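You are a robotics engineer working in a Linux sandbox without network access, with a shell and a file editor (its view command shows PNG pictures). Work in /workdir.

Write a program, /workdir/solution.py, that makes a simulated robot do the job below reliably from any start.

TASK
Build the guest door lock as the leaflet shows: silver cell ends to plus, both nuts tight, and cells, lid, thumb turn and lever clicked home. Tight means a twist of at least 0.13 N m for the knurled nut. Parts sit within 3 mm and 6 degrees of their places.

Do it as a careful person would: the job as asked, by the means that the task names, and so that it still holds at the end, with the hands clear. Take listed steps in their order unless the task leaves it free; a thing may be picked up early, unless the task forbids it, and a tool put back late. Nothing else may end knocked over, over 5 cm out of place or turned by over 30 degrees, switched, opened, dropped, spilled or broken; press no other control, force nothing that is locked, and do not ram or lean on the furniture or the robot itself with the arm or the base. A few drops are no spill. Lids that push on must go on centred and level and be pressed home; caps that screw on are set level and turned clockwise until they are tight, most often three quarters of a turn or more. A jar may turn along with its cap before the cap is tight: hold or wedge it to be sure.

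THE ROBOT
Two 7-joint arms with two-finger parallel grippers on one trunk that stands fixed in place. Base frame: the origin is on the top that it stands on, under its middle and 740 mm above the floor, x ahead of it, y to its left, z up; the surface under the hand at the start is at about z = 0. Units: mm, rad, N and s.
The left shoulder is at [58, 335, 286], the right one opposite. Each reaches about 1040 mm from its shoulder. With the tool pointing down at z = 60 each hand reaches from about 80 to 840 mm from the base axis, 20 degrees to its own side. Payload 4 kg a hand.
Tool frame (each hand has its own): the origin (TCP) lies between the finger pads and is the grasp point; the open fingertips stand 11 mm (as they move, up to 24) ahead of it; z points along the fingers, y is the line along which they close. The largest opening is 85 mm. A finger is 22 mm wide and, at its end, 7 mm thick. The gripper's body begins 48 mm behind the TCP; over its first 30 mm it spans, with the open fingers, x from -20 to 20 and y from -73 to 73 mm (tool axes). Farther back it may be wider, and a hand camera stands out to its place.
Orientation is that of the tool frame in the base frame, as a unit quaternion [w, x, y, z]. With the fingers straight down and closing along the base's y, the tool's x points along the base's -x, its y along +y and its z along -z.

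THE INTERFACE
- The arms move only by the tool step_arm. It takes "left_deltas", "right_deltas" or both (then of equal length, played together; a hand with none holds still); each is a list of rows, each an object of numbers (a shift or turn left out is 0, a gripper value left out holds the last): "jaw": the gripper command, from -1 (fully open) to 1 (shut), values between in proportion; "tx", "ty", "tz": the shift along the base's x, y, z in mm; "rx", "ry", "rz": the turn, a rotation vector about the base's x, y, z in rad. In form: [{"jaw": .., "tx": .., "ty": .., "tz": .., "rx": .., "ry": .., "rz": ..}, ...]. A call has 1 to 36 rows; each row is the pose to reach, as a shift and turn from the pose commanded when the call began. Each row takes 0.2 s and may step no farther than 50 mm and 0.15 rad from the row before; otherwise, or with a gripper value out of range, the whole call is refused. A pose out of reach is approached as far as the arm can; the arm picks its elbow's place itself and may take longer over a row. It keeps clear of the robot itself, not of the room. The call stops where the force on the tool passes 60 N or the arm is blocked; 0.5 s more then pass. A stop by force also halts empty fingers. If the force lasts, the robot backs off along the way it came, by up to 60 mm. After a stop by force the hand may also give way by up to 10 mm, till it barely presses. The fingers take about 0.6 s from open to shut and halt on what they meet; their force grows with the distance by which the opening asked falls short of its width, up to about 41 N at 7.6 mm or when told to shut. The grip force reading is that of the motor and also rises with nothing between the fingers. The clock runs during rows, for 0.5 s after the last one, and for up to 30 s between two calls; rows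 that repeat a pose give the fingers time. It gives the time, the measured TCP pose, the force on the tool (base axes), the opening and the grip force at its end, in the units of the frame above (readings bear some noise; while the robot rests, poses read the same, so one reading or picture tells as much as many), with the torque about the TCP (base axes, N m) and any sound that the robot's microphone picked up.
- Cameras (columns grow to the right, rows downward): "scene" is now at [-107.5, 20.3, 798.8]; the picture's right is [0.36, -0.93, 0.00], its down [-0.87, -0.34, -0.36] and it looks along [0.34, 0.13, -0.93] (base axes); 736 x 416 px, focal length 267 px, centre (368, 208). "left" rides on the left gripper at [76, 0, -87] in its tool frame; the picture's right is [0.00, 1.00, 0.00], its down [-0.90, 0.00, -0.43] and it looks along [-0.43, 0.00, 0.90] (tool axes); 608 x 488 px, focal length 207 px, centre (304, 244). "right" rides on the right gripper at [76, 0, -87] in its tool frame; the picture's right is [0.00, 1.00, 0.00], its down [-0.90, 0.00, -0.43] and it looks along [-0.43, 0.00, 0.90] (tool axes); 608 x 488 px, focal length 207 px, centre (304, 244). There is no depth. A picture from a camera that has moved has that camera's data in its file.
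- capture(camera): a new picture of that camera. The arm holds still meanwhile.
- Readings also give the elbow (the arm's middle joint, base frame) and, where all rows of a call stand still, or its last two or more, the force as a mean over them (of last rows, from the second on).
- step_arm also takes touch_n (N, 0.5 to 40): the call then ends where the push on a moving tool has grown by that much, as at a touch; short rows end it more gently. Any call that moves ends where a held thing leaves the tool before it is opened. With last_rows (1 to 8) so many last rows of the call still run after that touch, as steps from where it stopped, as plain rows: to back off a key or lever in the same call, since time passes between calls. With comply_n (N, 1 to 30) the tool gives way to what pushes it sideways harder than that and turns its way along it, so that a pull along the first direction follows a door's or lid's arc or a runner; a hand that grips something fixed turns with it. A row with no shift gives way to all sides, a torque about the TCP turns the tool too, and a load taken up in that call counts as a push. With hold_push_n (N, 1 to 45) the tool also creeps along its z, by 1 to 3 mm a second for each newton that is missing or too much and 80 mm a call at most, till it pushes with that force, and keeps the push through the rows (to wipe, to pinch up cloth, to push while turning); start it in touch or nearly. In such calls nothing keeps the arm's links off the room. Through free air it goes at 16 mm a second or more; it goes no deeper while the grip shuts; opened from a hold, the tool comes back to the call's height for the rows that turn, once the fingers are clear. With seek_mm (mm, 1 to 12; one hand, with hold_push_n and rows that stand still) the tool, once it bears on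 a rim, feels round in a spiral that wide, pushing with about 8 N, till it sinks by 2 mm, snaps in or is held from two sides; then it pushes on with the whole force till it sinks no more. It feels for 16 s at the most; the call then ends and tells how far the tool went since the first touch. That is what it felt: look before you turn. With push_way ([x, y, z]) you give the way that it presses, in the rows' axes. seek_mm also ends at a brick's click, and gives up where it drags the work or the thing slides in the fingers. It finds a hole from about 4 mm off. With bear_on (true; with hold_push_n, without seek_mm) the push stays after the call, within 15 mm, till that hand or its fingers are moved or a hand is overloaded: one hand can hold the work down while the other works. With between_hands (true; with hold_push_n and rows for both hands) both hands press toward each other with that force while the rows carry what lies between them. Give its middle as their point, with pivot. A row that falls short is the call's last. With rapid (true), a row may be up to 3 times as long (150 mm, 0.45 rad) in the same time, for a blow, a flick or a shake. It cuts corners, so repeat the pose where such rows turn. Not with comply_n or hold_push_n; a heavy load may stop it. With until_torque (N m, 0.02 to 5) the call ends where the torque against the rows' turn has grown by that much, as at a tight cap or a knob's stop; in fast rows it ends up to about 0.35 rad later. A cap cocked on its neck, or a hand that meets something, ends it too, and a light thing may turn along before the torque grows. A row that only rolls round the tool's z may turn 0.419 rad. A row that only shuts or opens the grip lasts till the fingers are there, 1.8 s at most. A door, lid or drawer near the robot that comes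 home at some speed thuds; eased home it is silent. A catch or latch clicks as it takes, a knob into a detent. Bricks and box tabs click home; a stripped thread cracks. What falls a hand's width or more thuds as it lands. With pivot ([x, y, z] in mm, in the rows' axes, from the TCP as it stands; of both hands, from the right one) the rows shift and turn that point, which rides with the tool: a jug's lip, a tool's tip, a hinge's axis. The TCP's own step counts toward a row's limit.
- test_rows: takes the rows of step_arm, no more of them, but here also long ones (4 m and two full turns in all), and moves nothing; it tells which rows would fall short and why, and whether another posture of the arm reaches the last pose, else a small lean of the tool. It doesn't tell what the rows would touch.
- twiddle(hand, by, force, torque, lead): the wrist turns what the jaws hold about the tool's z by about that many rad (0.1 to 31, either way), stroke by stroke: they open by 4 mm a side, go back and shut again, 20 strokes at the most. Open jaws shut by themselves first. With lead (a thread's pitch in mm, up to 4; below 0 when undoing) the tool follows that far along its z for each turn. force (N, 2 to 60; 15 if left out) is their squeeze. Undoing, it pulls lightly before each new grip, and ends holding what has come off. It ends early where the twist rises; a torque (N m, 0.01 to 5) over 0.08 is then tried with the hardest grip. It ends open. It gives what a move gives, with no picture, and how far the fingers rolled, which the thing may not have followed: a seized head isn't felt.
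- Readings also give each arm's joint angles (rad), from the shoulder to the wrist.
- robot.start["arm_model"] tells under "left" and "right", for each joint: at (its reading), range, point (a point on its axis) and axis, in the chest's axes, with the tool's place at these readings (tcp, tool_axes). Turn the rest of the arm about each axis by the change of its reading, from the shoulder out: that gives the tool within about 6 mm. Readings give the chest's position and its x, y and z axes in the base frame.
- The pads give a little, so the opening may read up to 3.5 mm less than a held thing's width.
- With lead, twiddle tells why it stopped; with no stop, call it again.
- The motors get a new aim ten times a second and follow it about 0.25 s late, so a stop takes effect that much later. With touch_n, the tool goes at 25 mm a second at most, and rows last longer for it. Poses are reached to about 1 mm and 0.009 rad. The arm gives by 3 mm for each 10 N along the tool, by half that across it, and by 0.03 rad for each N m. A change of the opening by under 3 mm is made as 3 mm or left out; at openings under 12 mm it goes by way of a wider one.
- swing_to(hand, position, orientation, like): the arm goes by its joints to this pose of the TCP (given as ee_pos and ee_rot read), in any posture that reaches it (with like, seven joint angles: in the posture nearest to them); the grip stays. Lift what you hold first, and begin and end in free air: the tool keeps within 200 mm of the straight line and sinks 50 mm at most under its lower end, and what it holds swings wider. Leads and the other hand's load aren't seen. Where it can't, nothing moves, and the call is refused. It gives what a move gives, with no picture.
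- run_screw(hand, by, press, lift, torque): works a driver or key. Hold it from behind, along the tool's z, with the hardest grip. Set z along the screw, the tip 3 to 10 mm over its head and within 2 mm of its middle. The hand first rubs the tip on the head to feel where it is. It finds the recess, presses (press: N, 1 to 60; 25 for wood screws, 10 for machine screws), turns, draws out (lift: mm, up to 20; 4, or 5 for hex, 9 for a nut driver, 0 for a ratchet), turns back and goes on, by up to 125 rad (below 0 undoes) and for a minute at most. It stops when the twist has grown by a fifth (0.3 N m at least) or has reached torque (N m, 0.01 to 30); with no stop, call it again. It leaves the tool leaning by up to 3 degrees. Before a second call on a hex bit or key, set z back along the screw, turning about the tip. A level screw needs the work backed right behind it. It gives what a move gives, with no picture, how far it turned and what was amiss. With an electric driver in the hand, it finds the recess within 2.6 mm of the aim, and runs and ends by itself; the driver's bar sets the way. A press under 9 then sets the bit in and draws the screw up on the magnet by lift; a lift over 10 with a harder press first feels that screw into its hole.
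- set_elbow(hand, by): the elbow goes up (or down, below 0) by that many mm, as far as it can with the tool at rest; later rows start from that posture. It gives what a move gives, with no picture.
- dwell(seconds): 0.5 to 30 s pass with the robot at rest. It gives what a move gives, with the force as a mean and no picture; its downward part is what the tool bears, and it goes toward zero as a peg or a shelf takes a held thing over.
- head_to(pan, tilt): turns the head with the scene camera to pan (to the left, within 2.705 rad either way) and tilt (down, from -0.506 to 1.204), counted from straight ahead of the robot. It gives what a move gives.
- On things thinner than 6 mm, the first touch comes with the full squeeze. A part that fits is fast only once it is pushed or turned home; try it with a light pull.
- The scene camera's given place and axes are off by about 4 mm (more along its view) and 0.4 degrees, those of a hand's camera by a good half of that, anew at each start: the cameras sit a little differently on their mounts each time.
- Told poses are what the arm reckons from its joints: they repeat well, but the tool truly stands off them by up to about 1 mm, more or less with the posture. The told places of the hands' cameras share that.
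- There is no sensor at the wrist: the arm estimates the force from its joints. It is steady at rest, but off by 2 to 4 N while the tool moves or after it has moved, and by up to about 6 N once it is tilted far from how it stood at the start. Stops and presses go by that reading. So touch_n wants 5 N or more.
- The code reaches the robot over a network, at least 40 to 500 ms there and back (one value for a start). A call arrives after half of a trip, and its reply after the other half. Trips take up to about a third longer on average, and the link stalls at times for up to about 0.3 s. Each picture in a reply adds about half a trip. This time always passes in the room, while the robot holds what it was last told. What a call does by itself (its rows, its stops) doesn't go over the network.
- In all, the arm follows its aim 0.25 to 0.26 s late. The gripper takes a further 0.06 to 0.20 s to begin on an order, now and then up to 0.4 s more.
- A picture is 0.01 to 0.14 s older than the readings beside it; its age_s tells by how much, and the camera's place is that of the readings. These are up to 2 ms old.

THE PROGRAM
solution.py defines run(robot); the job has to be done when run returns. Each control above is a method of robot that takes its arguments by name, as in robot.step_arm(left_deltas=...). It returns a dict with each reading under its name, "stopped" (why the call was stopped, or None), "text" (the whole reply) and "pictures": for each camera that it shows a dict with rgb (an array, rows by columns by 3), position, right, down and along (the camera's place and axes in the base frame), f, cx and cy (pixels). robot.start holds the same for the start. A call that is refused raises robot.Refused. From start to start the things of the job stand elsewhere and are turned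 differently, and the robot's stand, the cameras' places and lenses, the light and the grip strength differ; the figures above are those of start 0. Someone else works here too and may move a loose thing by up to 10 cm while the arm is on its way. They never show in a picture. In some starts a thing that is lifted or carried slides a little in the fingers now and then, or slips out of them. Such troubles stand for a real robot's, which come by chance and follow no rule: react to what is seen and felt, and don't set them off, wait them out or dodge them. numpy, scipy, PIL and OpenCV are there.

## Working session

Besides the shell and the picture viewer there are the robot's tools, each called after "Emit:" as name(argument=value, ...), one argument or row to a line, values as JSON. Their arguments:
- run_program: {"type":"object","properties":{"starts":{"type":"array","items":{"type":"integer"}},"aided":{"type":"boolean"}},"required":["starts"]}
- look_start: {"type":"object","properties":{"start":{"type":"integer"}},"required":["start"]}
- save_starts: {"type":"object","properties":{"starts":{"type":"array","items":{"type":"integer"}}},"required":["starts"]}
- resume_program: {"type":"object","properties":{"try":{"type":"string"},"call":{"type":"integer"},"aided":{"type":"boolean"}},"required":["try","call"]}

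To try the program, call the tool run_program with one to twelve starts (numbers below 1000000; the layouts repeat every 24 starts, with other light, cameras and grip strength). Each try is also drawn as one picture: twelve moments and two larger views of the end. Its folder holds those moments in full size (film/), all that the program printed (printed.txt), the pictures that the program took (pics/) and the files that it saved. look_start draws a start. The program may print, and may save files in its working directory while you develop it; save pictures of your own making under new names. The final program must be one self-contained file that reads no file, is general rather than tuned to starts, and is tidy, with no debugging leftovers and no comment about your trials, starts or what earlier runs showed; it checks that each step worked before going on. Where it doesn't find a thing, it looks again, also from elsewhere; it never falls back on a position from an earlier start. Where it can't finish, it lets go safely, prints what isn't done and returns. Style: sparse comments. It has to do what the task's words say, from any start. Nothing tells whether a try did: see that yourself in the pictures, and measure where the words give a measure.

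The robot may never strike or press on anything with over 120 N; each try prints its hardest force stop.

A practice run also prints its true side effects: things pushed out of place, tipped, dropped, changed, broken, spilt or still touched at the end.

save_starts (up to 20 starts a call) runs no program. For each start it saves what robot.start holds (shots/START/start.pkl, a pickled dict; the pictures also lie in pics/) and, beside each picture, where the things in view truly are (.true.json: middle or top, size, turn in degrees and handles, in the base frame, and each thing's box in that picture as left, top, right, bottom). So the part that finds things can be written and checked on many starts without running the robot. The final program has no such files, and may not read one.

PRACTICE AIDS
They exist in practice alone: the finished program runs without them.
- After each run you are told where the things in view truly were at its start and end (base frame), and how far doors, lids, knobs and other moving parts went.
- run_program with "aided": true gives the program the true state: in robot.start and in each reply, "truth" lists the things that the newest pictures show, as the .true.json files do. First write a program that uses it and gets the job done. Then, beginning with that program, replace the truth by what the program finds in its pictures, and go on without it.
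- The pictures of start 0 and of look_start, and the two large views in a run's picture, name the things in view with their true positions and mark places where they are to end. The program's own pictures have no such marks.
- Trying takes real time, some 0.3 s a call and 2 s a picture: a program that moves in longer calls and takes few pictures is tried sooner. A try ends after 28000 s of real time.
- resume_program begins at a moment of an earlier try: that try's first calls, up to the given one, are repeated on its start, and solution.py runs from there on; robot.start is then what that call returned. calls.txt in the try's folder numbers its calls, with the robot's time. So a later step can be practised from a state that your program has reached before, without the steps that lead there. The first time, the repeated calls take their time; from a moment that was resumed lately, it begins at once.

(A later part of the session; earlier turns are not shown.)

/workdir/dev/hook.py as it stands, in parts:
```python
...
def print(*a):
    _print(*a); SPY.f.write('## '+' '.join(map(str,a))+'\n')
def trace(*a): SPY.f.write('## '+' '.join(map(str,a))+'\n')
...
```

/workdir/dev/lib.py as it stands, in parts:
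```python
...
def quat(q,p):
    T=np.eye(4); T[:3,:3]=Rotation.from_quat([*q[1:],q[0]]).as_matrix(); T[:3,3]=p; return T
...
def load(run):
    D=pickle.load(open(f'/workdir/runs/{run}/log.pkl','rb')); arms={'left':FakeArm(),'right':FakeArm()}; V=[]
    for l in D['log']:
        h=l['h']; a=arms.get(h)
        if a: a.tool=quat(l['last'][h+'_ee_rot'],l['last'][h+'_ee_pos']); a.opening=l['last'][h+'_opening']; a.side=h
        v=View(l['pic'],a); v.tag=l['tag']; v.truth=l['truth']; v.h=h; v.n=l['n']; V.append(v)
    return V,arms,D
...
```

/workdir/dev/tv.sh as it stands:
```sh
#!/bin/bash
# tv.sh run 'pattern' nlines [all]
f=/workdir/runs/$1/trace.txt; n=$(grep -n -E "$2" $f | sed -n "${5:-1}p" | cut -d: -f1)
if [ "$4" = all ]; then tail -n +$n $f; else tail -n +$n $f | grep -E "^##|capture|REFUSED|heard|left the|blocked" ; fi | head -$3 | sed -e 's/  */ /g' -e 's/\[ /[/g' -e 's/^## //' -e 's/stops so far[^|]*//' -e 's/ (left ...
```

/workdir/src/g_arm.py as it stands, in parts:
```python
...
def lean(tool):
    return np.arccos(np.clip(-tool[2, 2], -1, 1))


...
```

```bash
cd /workdir/runs; W=300 ../dev/tv.sh 020_start77 "plan nut" 60 all 2 | grep -E "twidd|^[a-z]" | head -42; echo == 81;  ../dev/tv.sh 020_start81 "plan nut" 22 x 2; echo == 83; W=280 ../dev/tv.sh 020_start83 "plan nut" 60 all 2 | grep -E "twidd|^[a-z]" | head -24
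```

```text
plan nut direct right 2.7 lean 0.00 0.00 31.6 [356.86 -337.78 27.06] [244.99 -215.73 113.32] TRUE[0.1 -1.2 0.3] yaw47.0 tilt0 z[0.0, 14.0]
confirm nut 1.22 [0.73 0.51 0.02] [0.07 1.38 -0.01 -0. ] [1.18] TRUE[0.2 0.2 0.4] yaw47.0 tilt0 z[0.0, 14.0]
at [0.01 -0.26 -0.15 -0. 0. 0.01]
in hand [-1.08 0.06 0.74 -0.01 -0.97 -0.64] [0.65, 0.63] TRUE[0.4 0. 1.1] yaw78.0 tilt0 z[109.0, 124.0]
heights [4.25 4.05] [-0.59 -0.34] [-1.2 2.5 1.3]
461 t1290.2 twidd r {'by': 30, 'force': 20, 'torque': 0.2, 'lead': np.float64(0.8)} p[244.8, -216.2, 116.1] F[-0.4, 2.5, -0.3] w28.1 g0.1 ey-273.0 fingers rolled: 15.516 | strokes: 6
462 t1325.2 twidd r {'by': 30, 'force': 20, 'torque': 0.2, 'lead': np.float64(0.8)} p[245.3, -216.2, 115.6] F[-0.7, 2.5, 0.3] w25.9 g0.1 ey74.0 | stopped: the arm was blocked (arm near the robot's body)
463 t1393.9 twidd r {'by': 30, 'force': 20, 'torque': 0.2, 'lead': np.float64(0.8)} p[244.4, -216.0, 115.1] F[-0.9, 0.8, -1.4] w28.1 g0.0 ey61.0 | fingers rolled: 14.556 | strokes: 6
464 t1430.0 twidd r {'by': 30, 'force': 20, 'torque': 0.2, 'lead': np.float64(0.8)} p[244.4, -216.7, 114.8] F[-1.2, 0.3, 0.4] w18.1 g28.6 ey62.9 | fingers rolled: 3.595 | strokes: 6 | stopped: the arm has no room for the strokes
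465 t1431.0 twidd r {'by': 30, 'force': 20, 'torque': 0.2, 'lead': np.float64(0.8)} p[244.5, -216.7, 114.8] F[-1.0, 0.2, 0.2] w18.1 g28.4 ey63.1 | fingers rolled: 0.0 | strokes: 0 | stopped: the wrist has no room to roll
nut False [-0.79 -0.84 0.45]
466 t1432.1 twidd r {'by': -30, 'force': 20, 'torque': 0.2, 'lead': np.float64(-0.8)} p[244.4, -216.7, 114.8] F[-0.3, -0.3, -0.1] w18.1 g28.9 ey63.1 | fingers rolled: 0.0 | strokes: 0 | stopped: the wrist has no room to roll
again
in hand [1.42 -0.09 1.36 0.03 0.11 -0.48] [0.55, 0.5] TRUE[0.5 0.9 -0.9] yaw66.0 tilt0 z[87.0, 101.0]
seated [-0.19 0.1 1.11 0.21 -2.61 0. ] support 0.74 TRUE[0. -0.3 1.1] yaw-177.0 tilt0 z[87.0, 101.0]
nut: it does not sit right
plan nut direct left 2.7 lean 0.05 0.00 31.6 [245.98 -215.19 114.41] [244.99 -215.73 113.32] TRUE[-0.2 -0.3 -0. ] yaw-177.0 tilt0 z[87.0, 101.0]
confirm nut 0.3 [-0.26 0.6 0.04] [-1.25 0.37 -2.71 0.01] [0.0, 0.0] TRUE[-0. -2.3 2.8] yaw-177.0 tilt0 z[87.0, 101.0]
nut: it is not where it was
look near nut [245.05 -213.69 91.2 ]
look all over nut
== 81
plan nut detour right 14.4 lean 0.79 0.79 31.6 [44.88 -430.23 26.22] [247.11 -565.49 26.63] TRUE[250.1 411. 87.3] yaw143.0 tilt0 z[87.0, 101.0]
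 right #75
confirm nut 0.46 [0.07 0.41 0.02] [0.24 -0.11 -0.01 0. ] [0.46, 0.25] TRUE[0.2 -0.8 0.3] yaw45.0 tilt0 z[0.0, 14.0]
nut: it is not where it was
look near nut [44.76 -421.24 6.73]
look all over nut
 right #76
 right #77
 right #78
 right #79
 left #80
 left #81
 left #82
 left #83
plan nut detour right 43.5 lean 0.79 0.79 31.6 [45.27 -432.51 26.48] [321.41 -482.65 26.99] TRUE[-0.3 0.2 0.4] yaw45.0 tilt0 z[0.0, 14.0]
 right #84
confirm nut 0.43 [0.06 0.39 0.02] [-0.96 -0.72 0.03 0.01] [0.24, 0.17] TRUE[0.4 1.2 0.4] yaw45.0 tilt0 z[0.0, 14.0]
nut: it is not where it was
look near nut [44.56 -423.17 6.62]
look all over nut
 right #85
 right #86
== 83
plan nut direct right 1.9 lean 0.00 0.00 31.6 [427.57 -725.49 27. ] [298.31 -267.66 112.41] TRUE[0.4 -0.5 0.4] yaw0.0 tilt0 z[0.0, 14.0]
confirm nut 0.98 [0.66 0.33 0. ] [-1.66 -2.31 -0. -0. ] [0.98] TRUE[-1.9 1.2 0.4] yaw0.0 tilt0 z[0.0, 14.0]
at [-0.46 -0.23 0.5 -0. 0. -0. ]
in hand [-5.07 -0.05 4.91 -0.01 5.57 0.4 ] [0.45, 0.5] TRUE[2.9 -1.6 5.1] yaw60.0 tilt0 z[108.0, 122.0]
in hand [-0.08 -0.01 0.12 0.02 -0.31 0.67] [0.55, 0.48] TRUE[3.5 -2.5 5.2] yaw60.0 tilt5 z[112.0, 128.0]
heights [4.5 4.4] [-0.14 -0.13] [-1.8 0.4 0.5]
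446 t1105.9 twidd r {'by': 30, 'force': 20, 'torque': 0.2, 'lead': np.float64(0.8)} p[298.4, -273.4, 124.1] F[-1.1, -0.4, 0.9] w0.0 g24.4 ey-240.0 fingers rolled: 6.807 | strokes: 3 | stopped: the grip shut on nothing
447 t1108.0 twidd r {'by': 30, 'force': 20, 'torque': 0.2, 'lead': np.float64(0.8)} p[298.4, -273.4, 124.1] F[-1.1, -0.6, 0.8] w0.0 g24.6 ey-240.0 fingers rolled: 0.0 | strokes: 0 | stopped: the jaws are shut, and hold nothing
448 t1110.1 twidd r {'by': 30, 'force': 20, 'torque': 0.2, 'lead': np.float64(0.8)} p[298.4, -273.4, 124.1] F[-1.1, -0.6, 0.9] w0.0 g24.1 ey-240.0 fingers rolled: 0.0 | strokes: 0 | stopped: the jaws are shut, and hold nothing
449 t1112.2 twidd r {'by': 30, 'force': 20, 'torque': 0.2, 'lead': np.float64(0.8)} p[298.4, -273.4, 124.1] F[-1.1, -0.5, 0.8] w0.0 g24.4 ey-240.0 fingers rolled: 0.0 | strokes: 0 | stopped: the jaws are shut, and hold nothing
450 t1114.2 twidd r {'by': 30, 'force': 20, 'torque': 0.2, 'lead': np.float64(0.8)} p[298.4, -273.4, 124.1] F[-1.2, -0.5, 0.7] w0.0 g24.5 ey-240.0 fingers rolled: 0.0 | strokes: 0 | stopped: the jaws are shut, and hold nothing
nut False [-5.04 -2.23 7.6 ]
451 t1116.3 twidd r {'by': -30, 'force': 20, 'torque': 0.2, 'lead': np.float64(-0.8)} p[298.4, -273.4, 124.1] F[-1.2, -0.4, 0.8] w0.0 g24.6 ey-240.0 fingers rolled: 0.0 | strokes: 0 | stopped: the jaws are shut, and hold nothing
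again
seated [-4.67 0.43 -2.74 0.04 0.19 0.02] support 0.13 TRUE[-10.8 -2.3 2. ] yaw39.0 tilt0 z[87.0, 101.0]
nut: it is not at its seat
look near nut [298.67 -268.37 89.26]
plan nut detour left 33.6 lean 0.00 0.00 31.6 [284.17 -268.11 111.39] [377.5 47.5 26.85] TRUE[-0.2 0.1 2.3] yaw39.0 tilt0 z[87.0, 101.0]
confirm nut 0.66 [0. 0.71 0.05] [-2.5 0.04 2.5 0. ] [0.61, -0.12] TRUE[-2. -0.1 4.8] yaw39.0 tilt0 z[87.0, 101.0]
plan nut detour left 35.7 lean 0.11 0.00 31.6 [284.41 -268.55 112.22] [374.04 55.5 29.85] TRUE[-2. -0.1 4.8] yaw39.0 tilt0 z[87.0, 101.0]
```

```bash
cd /workdir/dev; ./p <<'EOF'
import re
num=lambda s:[float(x) for x in re.findall(r'-?\d+\.?\d*(?:e-?\d+)?',s)]
for s in range(72,84):
    run=f'/workdir/runs/020_start{s}'; L=pickle.load(open(run+'/log.pkl','rb'))['log']; acc=np.zeros(6)
    for l in open(run+'/trace.txt'):
        if 'capture' in l: i=int(l.split('#')[1])
        if l.startswith('## plan'): k=l.split()[2]; acc=np.zeros(6)
        if 'in hand' in l and 'TRUE' in l and k!='lever':
            a=num(l.split('TRUE')[0]); acc+=a[:6]; t=np.array(num(l.split('TRUE')[1])); h=L[i]['h']; T=quat(L[i]['last'][h+'_ee_rot'],L[i]['last'][h+'_ee_pos'])
            e=T[:3,:3].T@(t[:3]-[0,0,.7])
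            if norm(e)>2.2 or norm(a[:3])>2.2 or abs(a[4])>4 or (t[4]>3 and k!='cell'): print(s,i,k,'est',acc[[0,2,4]].round(1),a[6:8],'err',e.round(1),'tilt',t[4],'lean %.0f'%np.degrees(lean(T)))
EOF
cd ../runs; for s in 72 73 74 75 76 77 78 81 82 83; do echo -n "$s: "; grep -E "twidd|plan nut direct" 020_start$s/trace.txt | sed -E 's/.*plan nut direct (.).*/| \1/; s/.* ey([-0-9]*)\..*rolled: ([0-9]*).*strokes: ([0-9]*).*/\1(\2,\3)/; s/.* ey([-0-9]*)\..*/\1(?)/' | head -14 | tr '\n' ' '; echo; done
```

```text
72 30 spindle est [-0.2  0.4 -2.1] [0.64, 0.55] err [-1.7 -0.3  2.4] tilt 0.0 lean 0
72 48 cell est [-2.5  3.8 -0.5] [0.65, 0.67] err [ 2.2  0.3 -3.7] tilt 1.0 lean 0
72 49 cell est [-2.6  4.  -0.7] [0.75, 0.69] err [ 2.   0.2 -3.6] tilt 1.0 lean 1
72 83 thumb est [ -0.8   1.8 -11.3] [0.4, 0.46] err [ 0.4 -0.  -0.9] tilt 0.0 lean 0
72 84 thumb est [ -0.9   2.  -11.3] [0.51, 0.46] err [ 0.3 -0.3 -1.1] tilt 11.0 lean 11
73 31 spindle est [-4.4  7.8  7.5] [0.74, 0.75] err [ 0.7  0.6 -7.3] tilt 2.0 lean 2
73 32 spindle est [-0.9 12.3 -3.9] [0.66, 0.76] err [  2.5   0.4 -10.3] tilt 8.0 lean 8
73 33 spindle est [-0.8 12.2 -3.9] [0.75, 0.7] err [  2.7   0.9 -11.3] tilt 4.0 lean 4
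73 34 spindle est [-0.2 13.  -6.8] [0.75, 0.7] err [  1.9   0.5 -11.6] tilt 2.0 lean 3
73 35 spindle est [-3.1 16.9 -0.7] [0.7, 0.71] err [  1.2   0.5 -16.1] tilt 2.0 lean 7
73 36 spindle est [-3.1 17.  -2.2] [0.63, 0.62] err [  2.1   0.7 -15.8] tilt 4.0 lean 1
73 54 cell est [-1.8  3.1  1.4] [0.51, 0.57] err [ 3.4  0.1 -3.5] tilt 60.0 lean 0
73 55 cell est [-1.7  3.   1.6] [0.59, 0.53] err [ 2.8 -0.8 -3.3] tilt 60.0 lean 2
74 38 cell est [-3.2  3.4  0.8] [0.6, 0.65] err [ 1.7 -0.3 -2.9] tilt 1.0 lean 0
74 39 cell est [-3.2  3.4  0.6] [0.69, 0.63] err [ 1.3 -0.3 -3.2] tilt 1.0 lean 1
74 45 cell est [-3.6  3.3  0.1] [0.54, 0.62] err [ 1.2  0.9 -2.6] tilt 0.0 lean 0
74 46 cell est [-3.9  3.6 -0.1] [0.71, 0.65] err [ 1.4  0.9 -2.9] tilt 0.0 lean 0
74 52 cell est [-3.7  3.6  0.7] [0.56, 0.58] err [ 1.9  0.5 -3.2] tilt 0.0 lean 0
74 53 cell est [-3.6  3.   1.8] [0.66, 0.6] err [ 1.6 -0.2 -2.4] tilt 1.0 lean 1
75 30 spindle est [-0.1  0.4 -1.7] [0.75, 0.61] err [-1.   0.8  2.6] tilt 1.0 lean 0
75 42 cell est [-0.6  1.1  0.8] [0.75, 0.74] err [ 2.  -0.2 -1.4] tilt 1.0 lean 0
76 42 cell est [ 0.8 -1.7 -3.3] [0.61, 0.62] err [ 0.6 -0.4  2.3] tilt 1.0 lean 0
76 54 cell est [-0.1 -1.7 -0.6] [0.79, 0.74] err [ 2.  -0.1 -2.7] tilt 2.0 lean 15
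76 83 thumb est [-0.4  0.2 -6.3] [0.42, 0.45] err [ 0.1 -0.1  0.3] tilt 0.0 lean 0
76 84 thumb est [-0.3  0.2 -6.6] [0.47, 0.4] err [-0.7 -0.1  0.1] tilt 6.0 lean 6
77 41 tailpiece est [0.4 0.3 1.1] [0.64, 0.58] err [-4.8 -0.5  2.8] tilt 1.0 lean 0
77 42 tailpiece est [-2.3  0.8 -4.4] [0.41, 0.65] err [-1.3 -0.5  0.9] tilt 3.0 lean 2
78 34 holder est [ 4.1 -1.3 12.2] [0.16, 0.19] err [-5.3 -0.   1.4] tilt 16.0 lean 0
78 46 cell est [-3.5  3.8 -0.1] [0.56, 0.61] err [ 1.4 -0.5 -2.8] tilt 0.0 lean 0
78 47 cell est [-3.7  4.1 -0.4] [0.7, 0.63] err [ 1.8  0.4 -4. ] tilt 0.0 lean 0
78 53 cell est [-3.6  3.8 -0.7] [0.53, 0.62] err [ 1.6 -0.1 -3.6] tilt 1.0 lean 0
78 54 cell est [-3.7  4.  -0.8] [0.65, 0.59] err [ 1.9 -0.1 -3.9] tilt 2.0 lean 1
78 91 thumb est [-1.8  5.4  1.6] [0.36, 0.45] err [ 2.4 -0.3 -3.8] tilt 1.0 lean 45
78 92 thumb est [-1.9  5.7  1.4] [0.62, 0.27] err [ 2.5 -0.2 -4.5] tilt 2.0 lean 44
80 39 cell est [0.  0.  0.1] [0.65, 0.59] err [-2.   0.2  1.4] tilt 0.0 lean 15
80 46 cell est [0.  0.4 1. ] [0.51, 0.44] err [-1.7  1.1  1.8] tilt 1.0 lean 15
80 47 cell est [-3.2  4.8  2.3] [0.52, 0.55] err [ 0.9  0.7 -2.9] tilt 1.0 lean 17
80 48 cell est [-3.2  5.   1.6] [0.61, 0.55] err [ 1.2  0.5 -3. ] tilt 0.0 lean 18
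80 67 cell est [ 0.3 -1.   0.5] [0.56, 0.5] err [-2.6  0.8  2. ] tilt 52.0 lean 15
80 68 cell est [ 1.7 -1.2 12. ] [0.17, 0.39] err [-4.1  0.7  4.3] tilt 59.0 lean 16
80 69 cell est [ 3.5 -5.  22.3] [0.46, 0.47] err [-6.1  0.5  9.1] tilt 58.0 lean 27
81 30 spindle est [-0.2 -0.1  0.3] [0.57, 0.51] err [-2.  -0.4  2.8] tilt 1.0 lean 1
81 42 cell est [-3.5  3.4 -0.3] [0.69, 0.7] err [ 2.1 -0.3 -2.7] tilt 1.0 lean 0
81 43 cell est [-3.6  3.5 -0.3] [0.75, 0.69] err [ 1.8 -0.2 -3.3] tilt 1.0 lean 0
81 49 cell est [ 0.5 -1.9 -4.4] [0.67, 0.75] err [0.7 0.3 2.3] tilt 0.0 lean 0
81 50 cell est [ 0.6 -1.9 -3.9] [0.7, 0.67] err [0.1 0.1 2.5] tilt 4.0 lean 4
82 30 tailpiece est [-4.1 -1.4 11.7] [0.39, 0.43] err [0.6 0.2 1.6] tilt 0.0 lean 15
82 31 tailpiece est [-1.4  5.   2.9] [0.41, 0.41] err [ 0.6  0.6 -3.3] tilt 11.0 lean 3
82 32 tailpiece est [-6.8  6.2 14.8] [0.41, 0.45] err [ 1.9 -0.  -5. ] tilt 3.0 lean 12
82 46 cell est [ 0.7 -2.2 -2.3] [0.59, 0.6] err [ 0.6 -0.5  2.1] tilt 1.0 lean 0
82 80 nut est [-4.2  2.3 -1.9] [0.28, 0.32] err [ 4.1 -0.2 -3.2] tilt 90.0 lean 1
82 81 nut est [-4.   2.6 -1.9] [0.42, 0.36] err [ 3.3 -0.2 -3.9] tilt 90.0 lean 2
83 18 cassette est [ 0.  -0.4  5.3] [0.43, 0.44] err [ 0.2 -0.3 -0.2] tilt 0.0 lean 0
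83 34 tailpiece est [-0.2  0.3 -2.2] [0.58, 0.5] err [-2.1 -0.3  1.9] tilt 1.0 lean 0
83 38 tailpiece est [-1.5  3.8 -0.4] [0.53, 0.58] err [-0.8  0.1 -1.8] tilt 1.0 lean 0
83 54 cell est [-4.2  5.8 -2.4] [0.52, 0.59] err [ 2.1  0.2 -5. ] tilt 0.0 lean 0
83 55 cell est [-4.3  5.8 -2.4] [0.6, 0.53] err [ 2.   0.6 -5.5] tilt 3.0 lean 3
83 62 cell est [-0.   0.5 -2.1] [0.63, 0.57] err [-1.4 -0.6  1.6] tilt 8.0 lean 0
83 80 cover est [-1.1 -6.9 -6.6] [0.44, 0.5] err [1.3 0.6 8.6] tilt 0.0 lean 0
83 81 cover est [-1.2 -7.  -6.7] [0.52, 0.46] err [ 1.6 -0.   9.6] tilt 7.0 lean 7
83 82 cover est [-0.5 -1.9 -7.9] [0.33, 0.65] err [-0.   0.4  0.2] tilt 0.0 lean 8
83 91 nut est [-5.1  4.9  5.6] [0.45, 0.5] err [ 3.3 -0.  -4.4] tilt 0.0 lean 0
83 92 nut est [-5.2  5.   5.3] [0.55, 0.48] err [ 3.8  0.4 -4.9] tilt 5.0 lean 5
72: | r -21(14,6) -19(15,6) -61(8,5) | r -34(14,6) -36(15,6) -117(8,5) 
73: | r -55(17,6) -58(15,6) -113(4,4) | l 212(17,6) 213(15,6) 174(4,4) 
74: | r -26(17,6) 30(12,5) -172(7,5) | r -55(16,6) -63(15,6) -86(5,4) 
75: | r -39(16,6) -37(15,6) -93(5,5) | r -40(16,6) -36(15,6) -165(9,6) 
76: | r -54(14,6) -56(15,6) -96(8,5) | r -115(16,6) -113(15,6) -166(5,4) 
77: | r -125(14,6) -123(15,6) -194(7,5) | r -273(15,6) 74(?) 61(14,6) 62(3,6) 63(0,0) 63(0,0) | l 
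78: | r -37(14,7) 12(12,5) -183(10,6) | r 31(15,6) 28(15,6) -160(6,5) 
81: | r -37(14,6) -40(15,6) -130(7,6) 
82: | r 38(15,6) 36(15,6) -162(7,5) | r | r | r | r -293(5,2) -293(0,0) -293(0,0) -293(0,0) -293(0,0) -293(0,0) 
83: | r 22(15,6) -36(15,6) -164(7,6) | r -240(6,3) -240(0,0) -240(0,0) -240(0,0) -240(0,0) -240(0,0) | l 
```

```bash
cd /workdir; ls; wc -l src/*.py; cat dev/build.sh; ls dev; cat src/p_job.py
```

```text
__pycache__
dev
old
pics
runs
shots
solution.py
src
start0
   80 src/a_geom.py
  147 src/b_shape.py
   24 src/c2_grip.py
  102 src/c_models.py
  186 src/d_view.py
  163 src/e_find.py
  256 src/g_arm.py
  153 src/h_plan.py
  144 src/k_bench.py
  293 src/m_search.py
  337 src/p_job.py
 1885 total
#!/bin/bash
# build.sh [trial.py] -> dev build ; build.sh final -> clean build
cd /workdir
if [ "$1" = final ]; then cat src/*.py | grep -v '# dbg$' > solution.py; else cat src/*.py "$@" dev/hook.py > solution.py; fi
python3 -m py_compile solution.py && wc -l solution.py
aid.py
ba.py
base.py
build.sh
d1.py
d2.py
d3.py
det.py
hook.py
lay.py
leaf.py
lib.py
mknet.py
net.pkl
offline.py
p
px.py
show.py
st.py
state.py
sub.py
t1.py
t2.py
t_survey.py
t_up.py
tr.py
tv.sh

# ---------------------------------------------------------------- the job

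# Where a part goes in the door's frame; how far over that it is clear of the lock, and how far when it has gone in.
Step = namedtuple('Step', 'kind seat clear entered')
HOLDER_X, CELL_DROP = 90.3, 7.8
STEPS = [
    Step('cassette', shift(SPINDLE_X, 0, PLATE), 8, 2.4),
    Step('board', shift(-20.4, 0, 68), 9, 2.4),
    Step('spindle', shift(SPINDLE_X, 0, 44), 38, 6),
    Step('tailpiece', shift(TAILPIECE_X, 0, 44), 24, 6),
    Step('holder', shift(HOLDER_X, 0, PLATE), 8, 2.2),
    *[Step('cell', shift(HOLDER_X + 2.5 + x, y, PLATE + 2.4), 16, CELL_DROP + 1.2)
      for x in (-27.2, 27.2) for y in (11, -11)],
    Step('cover', shift(-63.1, 0, TOP), 58, 3),
    *[Step('nut', shift(x, 0, COVER_TOP), 13, 7) for x in STUD_XS],
    Step('lid', shift(92, 0, TOP), 31, 3),
    Step('thumb turn', shift(TAILPIECE_X, 0, COVER_TOP), 18, 6),
    Step('lever', shift(SPINDLE_X, 0, COVER_TOP), 32, 8),
]
CLICKING = ('cell', 'lid', 'thumb turn', 'lever')
NUT_TORQUE, NUT_PITCH = 0.2, 0.8


class Handler(Lookout):
    """Takes parts up, passes them on and lays them down."""

    def take(self, part, way):
        """Tells whether it has the part. It leaves it if a last picture shows that things lie otherwise."""
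        arm, part.pose = way.arm, way.part
        self.go_over(arm, way.tool)
        above = raised(way.tool, max(part.skin[:, 2].max() + 30, 80) - tips(way.tool, 85)[2, 3])
        while above[2, 3] < TRAVEL_Z - 20 and self.crowding(above, 85) > 1:
            above = raised(above, 20)
        unstopped(arm.move(above, opening=85, rest=2))
        if not self.confirm(part, arm.look()):
            return False
        tool = part.pose @ way.grip.tool
        if self.crowding(tool, way.opening, part) == np.inf:
            return False
        unstopped(arm.move(raised(tool, above[2, 3] - tool[2, 3]), opening=way.opening, rest=3))
        arm.move(tool, step=5, touch_n=9)
        if arm.tool[2, 3] - tool[2, 3] > 1.5:
            arm.move(tool, step=3, touch_n=9)
        trace('  at', untwist(inv(tool) @ arm.tool))  # dbg
        if arm.tool[2, 3] - tool[2, 3] > 2.5:
            raise Lost(part, 'the fingers met something')
        self.grasp(part, way)
        return True

    def grasp(self, part, way):
        arm, grip = way.arm, way.grip
        arm.set_jaws(0)
        if not max(2, grip.width - 4.5) < arm.opening < grip.width + 2.5:
            trace('  width', arm.opening, grip.width)  # dbg
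            arm.set_jaws(way.opening)
            raise Lost(part, 'the fingers missed it')
        off = untwist(inv(arm.tool) @ part.pose @ grip.tool) * [1, 0, 1, 0, 1, 0]
        arm.load, arm.hold = part, twist(off) @ inv(grip.tool)

    def check_hold(self, arm, view):
        """Finds where the load sits between the fingers. Tells how far that is from where it was taken to be."""
        part, others, hand = arm.load, self.things(arm.load), view.hand.pose
        frame, found = tips(hand, arm.opening) @ shift(z=-5), []
        spin = 0.2 if part.kind in ('nut', 'lever') else 0.01
        for slid in (False, True):
            part.pose = hand @ arm.hold
            if slid:
                sweep(part, [view], others, frame, (8, 0, 8, 0, 0.2, 0))
            fit([part], [view], others, [play(part, frame, (1 + slid, 0.4, 1 + slid), (0.01, 0.03, spin))])
            found.append((edge_support(part, [view], others) - 0.06 * slid, part.pose))
        support, part.pose = max(found, key=lambda pair: pair[0])
        change = untwist(inv(frame) @ part.pose @ inv(hand @ arm.hold) @ frame)
        trace('  in hand', change * [1, 1, 1, 57, 57, 57], [round(float(q), 2) for q, _ in found], SPY.off(part))  # dbg
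        if support < 0.25:
            raise Trouble('it does not sit in the fingers as it should')
        arm.hold = inv(hand) @ part.pose
        return norm(change * [1, 1, 1, 30, 30, 0])

    def hand_over(self, part, first, air, second):
        giver, taker = first.arm, second.arm
        self.carry(giver, air @ inv(giver.hold))
        self.check_hold(giver, giver.look())
        second = second._replace(opening=min(85, second.grip.width + 20))
        back = part.pose @ second.grip.tool @ shift(z=-70)
        taker.swing(back, taker.joints_for(back))
        unstopped(taker.move(back @ shift(z=30), opening=second.opening, rest=3))
        view = taker.look()
        sweep(part, [view], [], view.pose @ shift(*apply(inv(view.pose), part.middle)), (7, 7, 0, 0, 0, 0.08))
        fit([part], [view], [], [play(part, shift(*part.middle), 2.0, 0.03)])
        trace('  seen by taker', edge_support(part, [view], []), untwist(inv(air) @ part.pose), SPY.off(part))  # dbg
        tool = part.pose @ second.grip.tool
        try:
            unstopped(taker.move(tool @ shift(z=-35), step=10))
            taker.move(tool, step=4, touch_n=9)
            if norm((taker.tool - tool)[:3, 3]) > 4:
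                raise Trouble('the other hand did not get to it')
            self.grasp(part, second)
        except Trouble:
            taker.move(back, step=10)
            raise
        giver.load = None
        giver.set_jaws(min(85, first.grip.width + 20))
        unstopped(giver.move(giver.tool @ shift(z=-90), step=20))

    def lay_down(self, arm, pose):
        part, tool = arm.load, pose @ inv(arm.hold)
        self.carry(arm, raised(tool, 25))
        arm.lower(tool, 6)
        arm.let_go(min(85, arm.opening + 8))
        part.pose = pose

    def put_aside(self, arm):
        """Sets the load down on a clear spot, as it hangs in the fingers."""
        part, places = arm.load, []
        arm.move(raised(arm.tool, 60), step=5, touch_n=20)
        for (x, y), yaw in itertools.product(self.free_spots(part), np.linspace(-pi, pi, 8, False)):
            pose = turn(z=yaw) @ DOWN @ turn(y=0.4 * (part.kind in PINS)) @ arm.hold
            points = apply(pose, part.shape.skin)
            pose = shift(x - points[:, 0].mean(), y - points[:, 1].mean(), -points[:, 2].min()) @ pose
            joints, cost = arm.posture(pose @ inv(arm.hold))
            if joints is not None:
                places.append((cost + norm(joints - arm.joints) + 9 * (not self.has_room(part, pose)), pose))
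        self.lay_down(arm, min(places, key=lambda place: place[0])[1])
        self.forget(part)


class Job(Handler):
    def plan(self, step):
        """The next part, and the best of three ways with it: straight to its seat, to a better spot, or from hand to hand."""
        grips, cell, plans = GRIPS[step.kind], step.kind == 'cell', []
        seat = raised(self.door.pose @ step.seat, CELL_DROP * cell)
        for part in self.hunt(step.kind):
            source = Station(self, part, part.pose, (14, 7))
            target = Station(self, part, seat, (4 if cell else 5,), 0.1 if part.kind == 'nut' else 0.9)
            cost, ways = min(best_ways(self.arms, grips, source, target), default=(np.inf, None))
            plans.append((cost, 'direct', ways, source, target))
        for *_, source, target in plans[:] if min(plan[0] for plan in plans) > 7 else []:
            cost, ways = plan_detour(self, grips, source, target)
            plans.append((cost + 2, 'detour', ways, source, target))
            if source.part.shape.radius > 24 and min(plan[0] for plan in plans) > 12:
                cost, ways = plan_handover(self.arms, grips, source, target)
                plans.append((cost + 3, 'handover', ways, source, target))
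        cost, how, ways, source, _ = min(plans, key=lambda plan: plan[0])
        if ways is None:
            self.bad_tools.clear()
            raise Lost(source.part, 'there is no way to take it')
        trace('plan', step.kind, how, ways[0].arm.side, '%.1f' % cost, 'lean %.2f %.2f' % (lean(ways[0].tool), lean(ways[-1].tool)), ways[0].opening, ways[0].tool[:3, 3], ways[-1].tool[:3, 3], SPY.off(source.part))  # dbg
        return source.part, how, ways

    @contextlib.contextmanager
    def trying(self, way):
        """A way that leads to trouble is not chosen again, unless the part merely got lost."""
        try:
            yield
        except Trouble as trouble:
            if not isinstance(trouble, Lost) or 'fingers' in str(trouble):
                self.bad_tools.append((way.arm, way.tool))
            raise

    def attempt(self, step):
        """Tells whether the part is now fitted."""
        part, how, ways = self.plan(step)
        first, last = ways[0], ways[-1]
        with self.trying(first):
            if not self.take(part, first):
                return False
        with self.trying(last):
            if how == 'detour':
                self.lay_down(last.arm, last.part)
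                return False
            if how == 'handover':
                self.hand_over(part, *ways)
            arm, seat = last.arm, raised(last.part, -CELL_DROP * (part.kind == 'cell'))
            self.carry(arm, raised(seat, step.clear + 10) @ inv(arm.hold))
            fast = False
            with contextlib.suppress(Lost):  # What slips out here may well fall into its place.
                fast = self.insert(step, arm, seat)
                arm.let_go(last.opening)
            self.secure(part, arm, seat, fast)
        self.loose.remove(part)
        self.fitted.append(part)
        return True

    def sight(self, arm):
        """A picture over the door. The hand's pose in it is put right by the door."""
        view = arm.look()
        fit([self.door], [view], self.things(self.door), [play(view.hand, view.hand.pose, 1.0, 0.002)])
        return view

    def line_up(self, step, arm, seat):
        """Brings the load just over its seat. Returns the tool's pose that seats it."""
        for _ in range(3):
            view = self.sight(arm)
            change = self.check_hold(arm, view)
            tool = arm.tool @ inv(view.hand.pose) @ seat @ inv(arm.hold)
            if self.crowding(raised(tool, step.entered + 1), arm.opening, arm.load) == np.inf:
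                raise Trouble('it has slid too far in the fingers')
            if change < 3:
                break
            unstopped(arm.move(raised(tool, step.clear + 10), step=10, rest=2))
        past_cover = shift(*2 * (step.kind == 'lid') * self.door.pose[:3, 0])
        arm.reach(past_cover @ raised(tool, step.clear), 5)
        if step.kind == 'lid':
            arm.move(past_cover @ raised(tool, 16), raised(tool, 12), step=3, touch_n=8)
        return tool

    def insert(self, step, arm, seat):
        """Puts the load into its seat. Tells whether it has clicked home or is screwed tight."""
        for _ in range(4):
            tool = self.line_up(step, arm, seat)
            arm.heard = ''
            height = self.feel_in(step, arm, tool)
            if height < step.entered + 1.2:
                if step.kind == 'nut':
                    if self.tighten(arm, tool):
                        return True
                elif step.kind in CLICKING[1:]:
                    if arm.click(tool):
                        return True
                else:
                    return False
            trace('  again')  # dbg
            arm.move(raised(arm.tool, tool[2, 3] + step.clear + 10 - arm.tool[2, 3]), step=5, touch_n=20, rest=2)
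        raise Trouble('it does not go in')

    def feel_in(self, step, arm, tool):
        """Lowers the load, and feels round if it bears on a rim. Tells how far over its seat it ends."""
        if step.kind == 'cell':
            arm.move(raised(arm.tool, tool[2, 3] + CELL_DROP - arm.tool[2, 3]), step=3, touch_n=7)
            trace('  cell', arm.tool[:3, 3] - tool[:3, 3])  # dbg
            return arm.tool[2, 3] - tool[2, 3]
        heights = [arm.lower(tool, 7), arm.lower(tool, 12)]
        if heights[-1] > step.entered:
            arm.seek()
            heights.append(arm.lower(tool, 10))
        trace('  heights', np.array(heights), (arm.tool - tool)[:2, 3], arm.read('contact_force'))  # dbg
        return heights[-1]

    def tighten(self, arm, tool):
        """Screws the nut down. If it binds early or does not catch, it is taken off again."""
        nut, arm.load = arm.load, None
        screw = lambda by: arm.call('twiddle', hand=arm.side, by=by, force=20, torque=NUT_TORQUE,
                                    lead=NUT_PITCH * np.sign(by)) or ''
        tight = any('torque asked for' in screw(30) for _ in range(5))
        trace('  nut', tight, arm.tool[:3, 3] - tool[:3, 3])  # dbg
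        if tight and arm.tool[2, 3] - tool[2, 3] < 2.5:
            return True
        for _ in range(5):
            screw(-30)
            if arm.opening < 21:
                arm.load = nut
                return False
        raise Trouble('the nut neither goes on nor comes off')

    def inspect(self, part, arm, seat):
        """Fits a part that was left at its seat to two pictures. Returns its twist from the seat."""
        height = max(135, apply(seat, part.shape.high)[2] + 30)
        above = raised(arm.tool, height - tips(arm.tool, 85)[2, 3])
        unstopped(arm.move(above, step=20))
        asides = [shift(*step * above[:3, axis] * [1, 1, 0]) @ above for axis, step in ((0, -70), (1, 60), (1, -60))]
        views = []
        for tool in above, min(asides, key=lambda tool: arm.posture(tool)[1] // 1.5 if arm.posture(tool)[0] is not None else 99):
            unstopped(arm.move(tool, step=25, opening=85, rest=3))
            views.append(self.sight(arm))
        part.pose, others = seat, self.things(part)
        frame = shift(*part.middle)
        sweep(part, views, others, frame, (4, 4, 8, 0, 0, 0), 9)
        fit([part], views, others, [play(part, frame, (2, 2, 3), 0.04)])
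        support, off = edge_support(part, views, others), untwist(inv(seat @ shift(*part.shape.middle)) @ part.pose @ shift(*part.shape.middle))
        trace('  seated', off * [1, 1, 1, 57, 57, 57], 'support %.2f' % support, SPY.off(Thing(part.kind, seat)))  # dbg
        if support < 0.3:
            raise Lost(part, 'it is not at its seat')
        return off * [1, 1, 1, part.kind != 'cell', 1, part.kind != 'nut']

    def poke(self, part, arm, seat):
        """Pushes a part home with the shut fingertips. Tells whether it clicked."""
        points = apply(arm.tool, gripper(0.0).skin)
        tip = points[points[:, 2] < points[:, 2].min() + 1].mean(0)
        tool = shift(*apply(seat, part.shape.high * UP) - tip) @ arm.tool
        unstopped(arm.move(raised(tool, arm.tool[2, 3] - tool[2, 3]), opening=0, rest=3))
        arm.reach(raised(tool, 14), 15)
        arm.heard = ''
        clicked = arm.click(tool)
        unstopped(arm.move(raised(arm.tool, 20), step=10))
        return clicked

    def secure(self, part, arm, seat, fast):
        """Checks a part that was left at its seat, and clicks it home where that is still to do."""
        off = self.inspect(part, arm, seat)
        if part.kind in CLICKING and not fast and norm(off[:2]) < 3.5 and norm(off[3:]) < 0.2:
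            fast = self.poke(part, arm, seat)
            off = self.inspect(part, arm, seat)
        placed = norm(off[:2]) < 2.8 and off[2] < 2.6 and norm(off[3:]) < radians(5.5)
        if not (fast if part.kind in (*CLICKING, 'nut') else placed):
            raise Trouble('it does not sit right')
        part.pose = seat

    def do(self, step):
        self.bad_tools.clear()
        lost = None
        for _ in range(14):
            try:
                self.recover(lost)
                lost = None
                if self.attempt(step):
                    return
            except Trouble as trouble:
                print(f'{step.kind}: {trouble}')
                lost = getattr(trouble, 'part', lost)
        raise Trouble(f'the {step.kind} could not be fitted')

    def recover(self, lost=None):
        for arm in self.arms:
            if arm.load:
                self.put_aside(arm)
        if lost:
            self.forget(lost)

    def stand_clear(self):
        for action in [self.recover] * 2 + [arm.park for arm in sorted(self.arms, key=lambda arm: arm.parked)]:
            with contextlib.suppress(Trouble):
                action()


def run(robot):
    job = Job(robot)
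    try:
        job.survey()
        for step in STEPS:
            globals()['TAG'] = step.kind  # dbg
            job.do(step)
        print('The lock is built.')
    except Trouble as trouble:
        print(f'Stopped: {trouble}. Not fitted:', ', '.join(step.kind for step in STEPS[len(job.fitted):]))
    finally:
        job.stand_clear()
```

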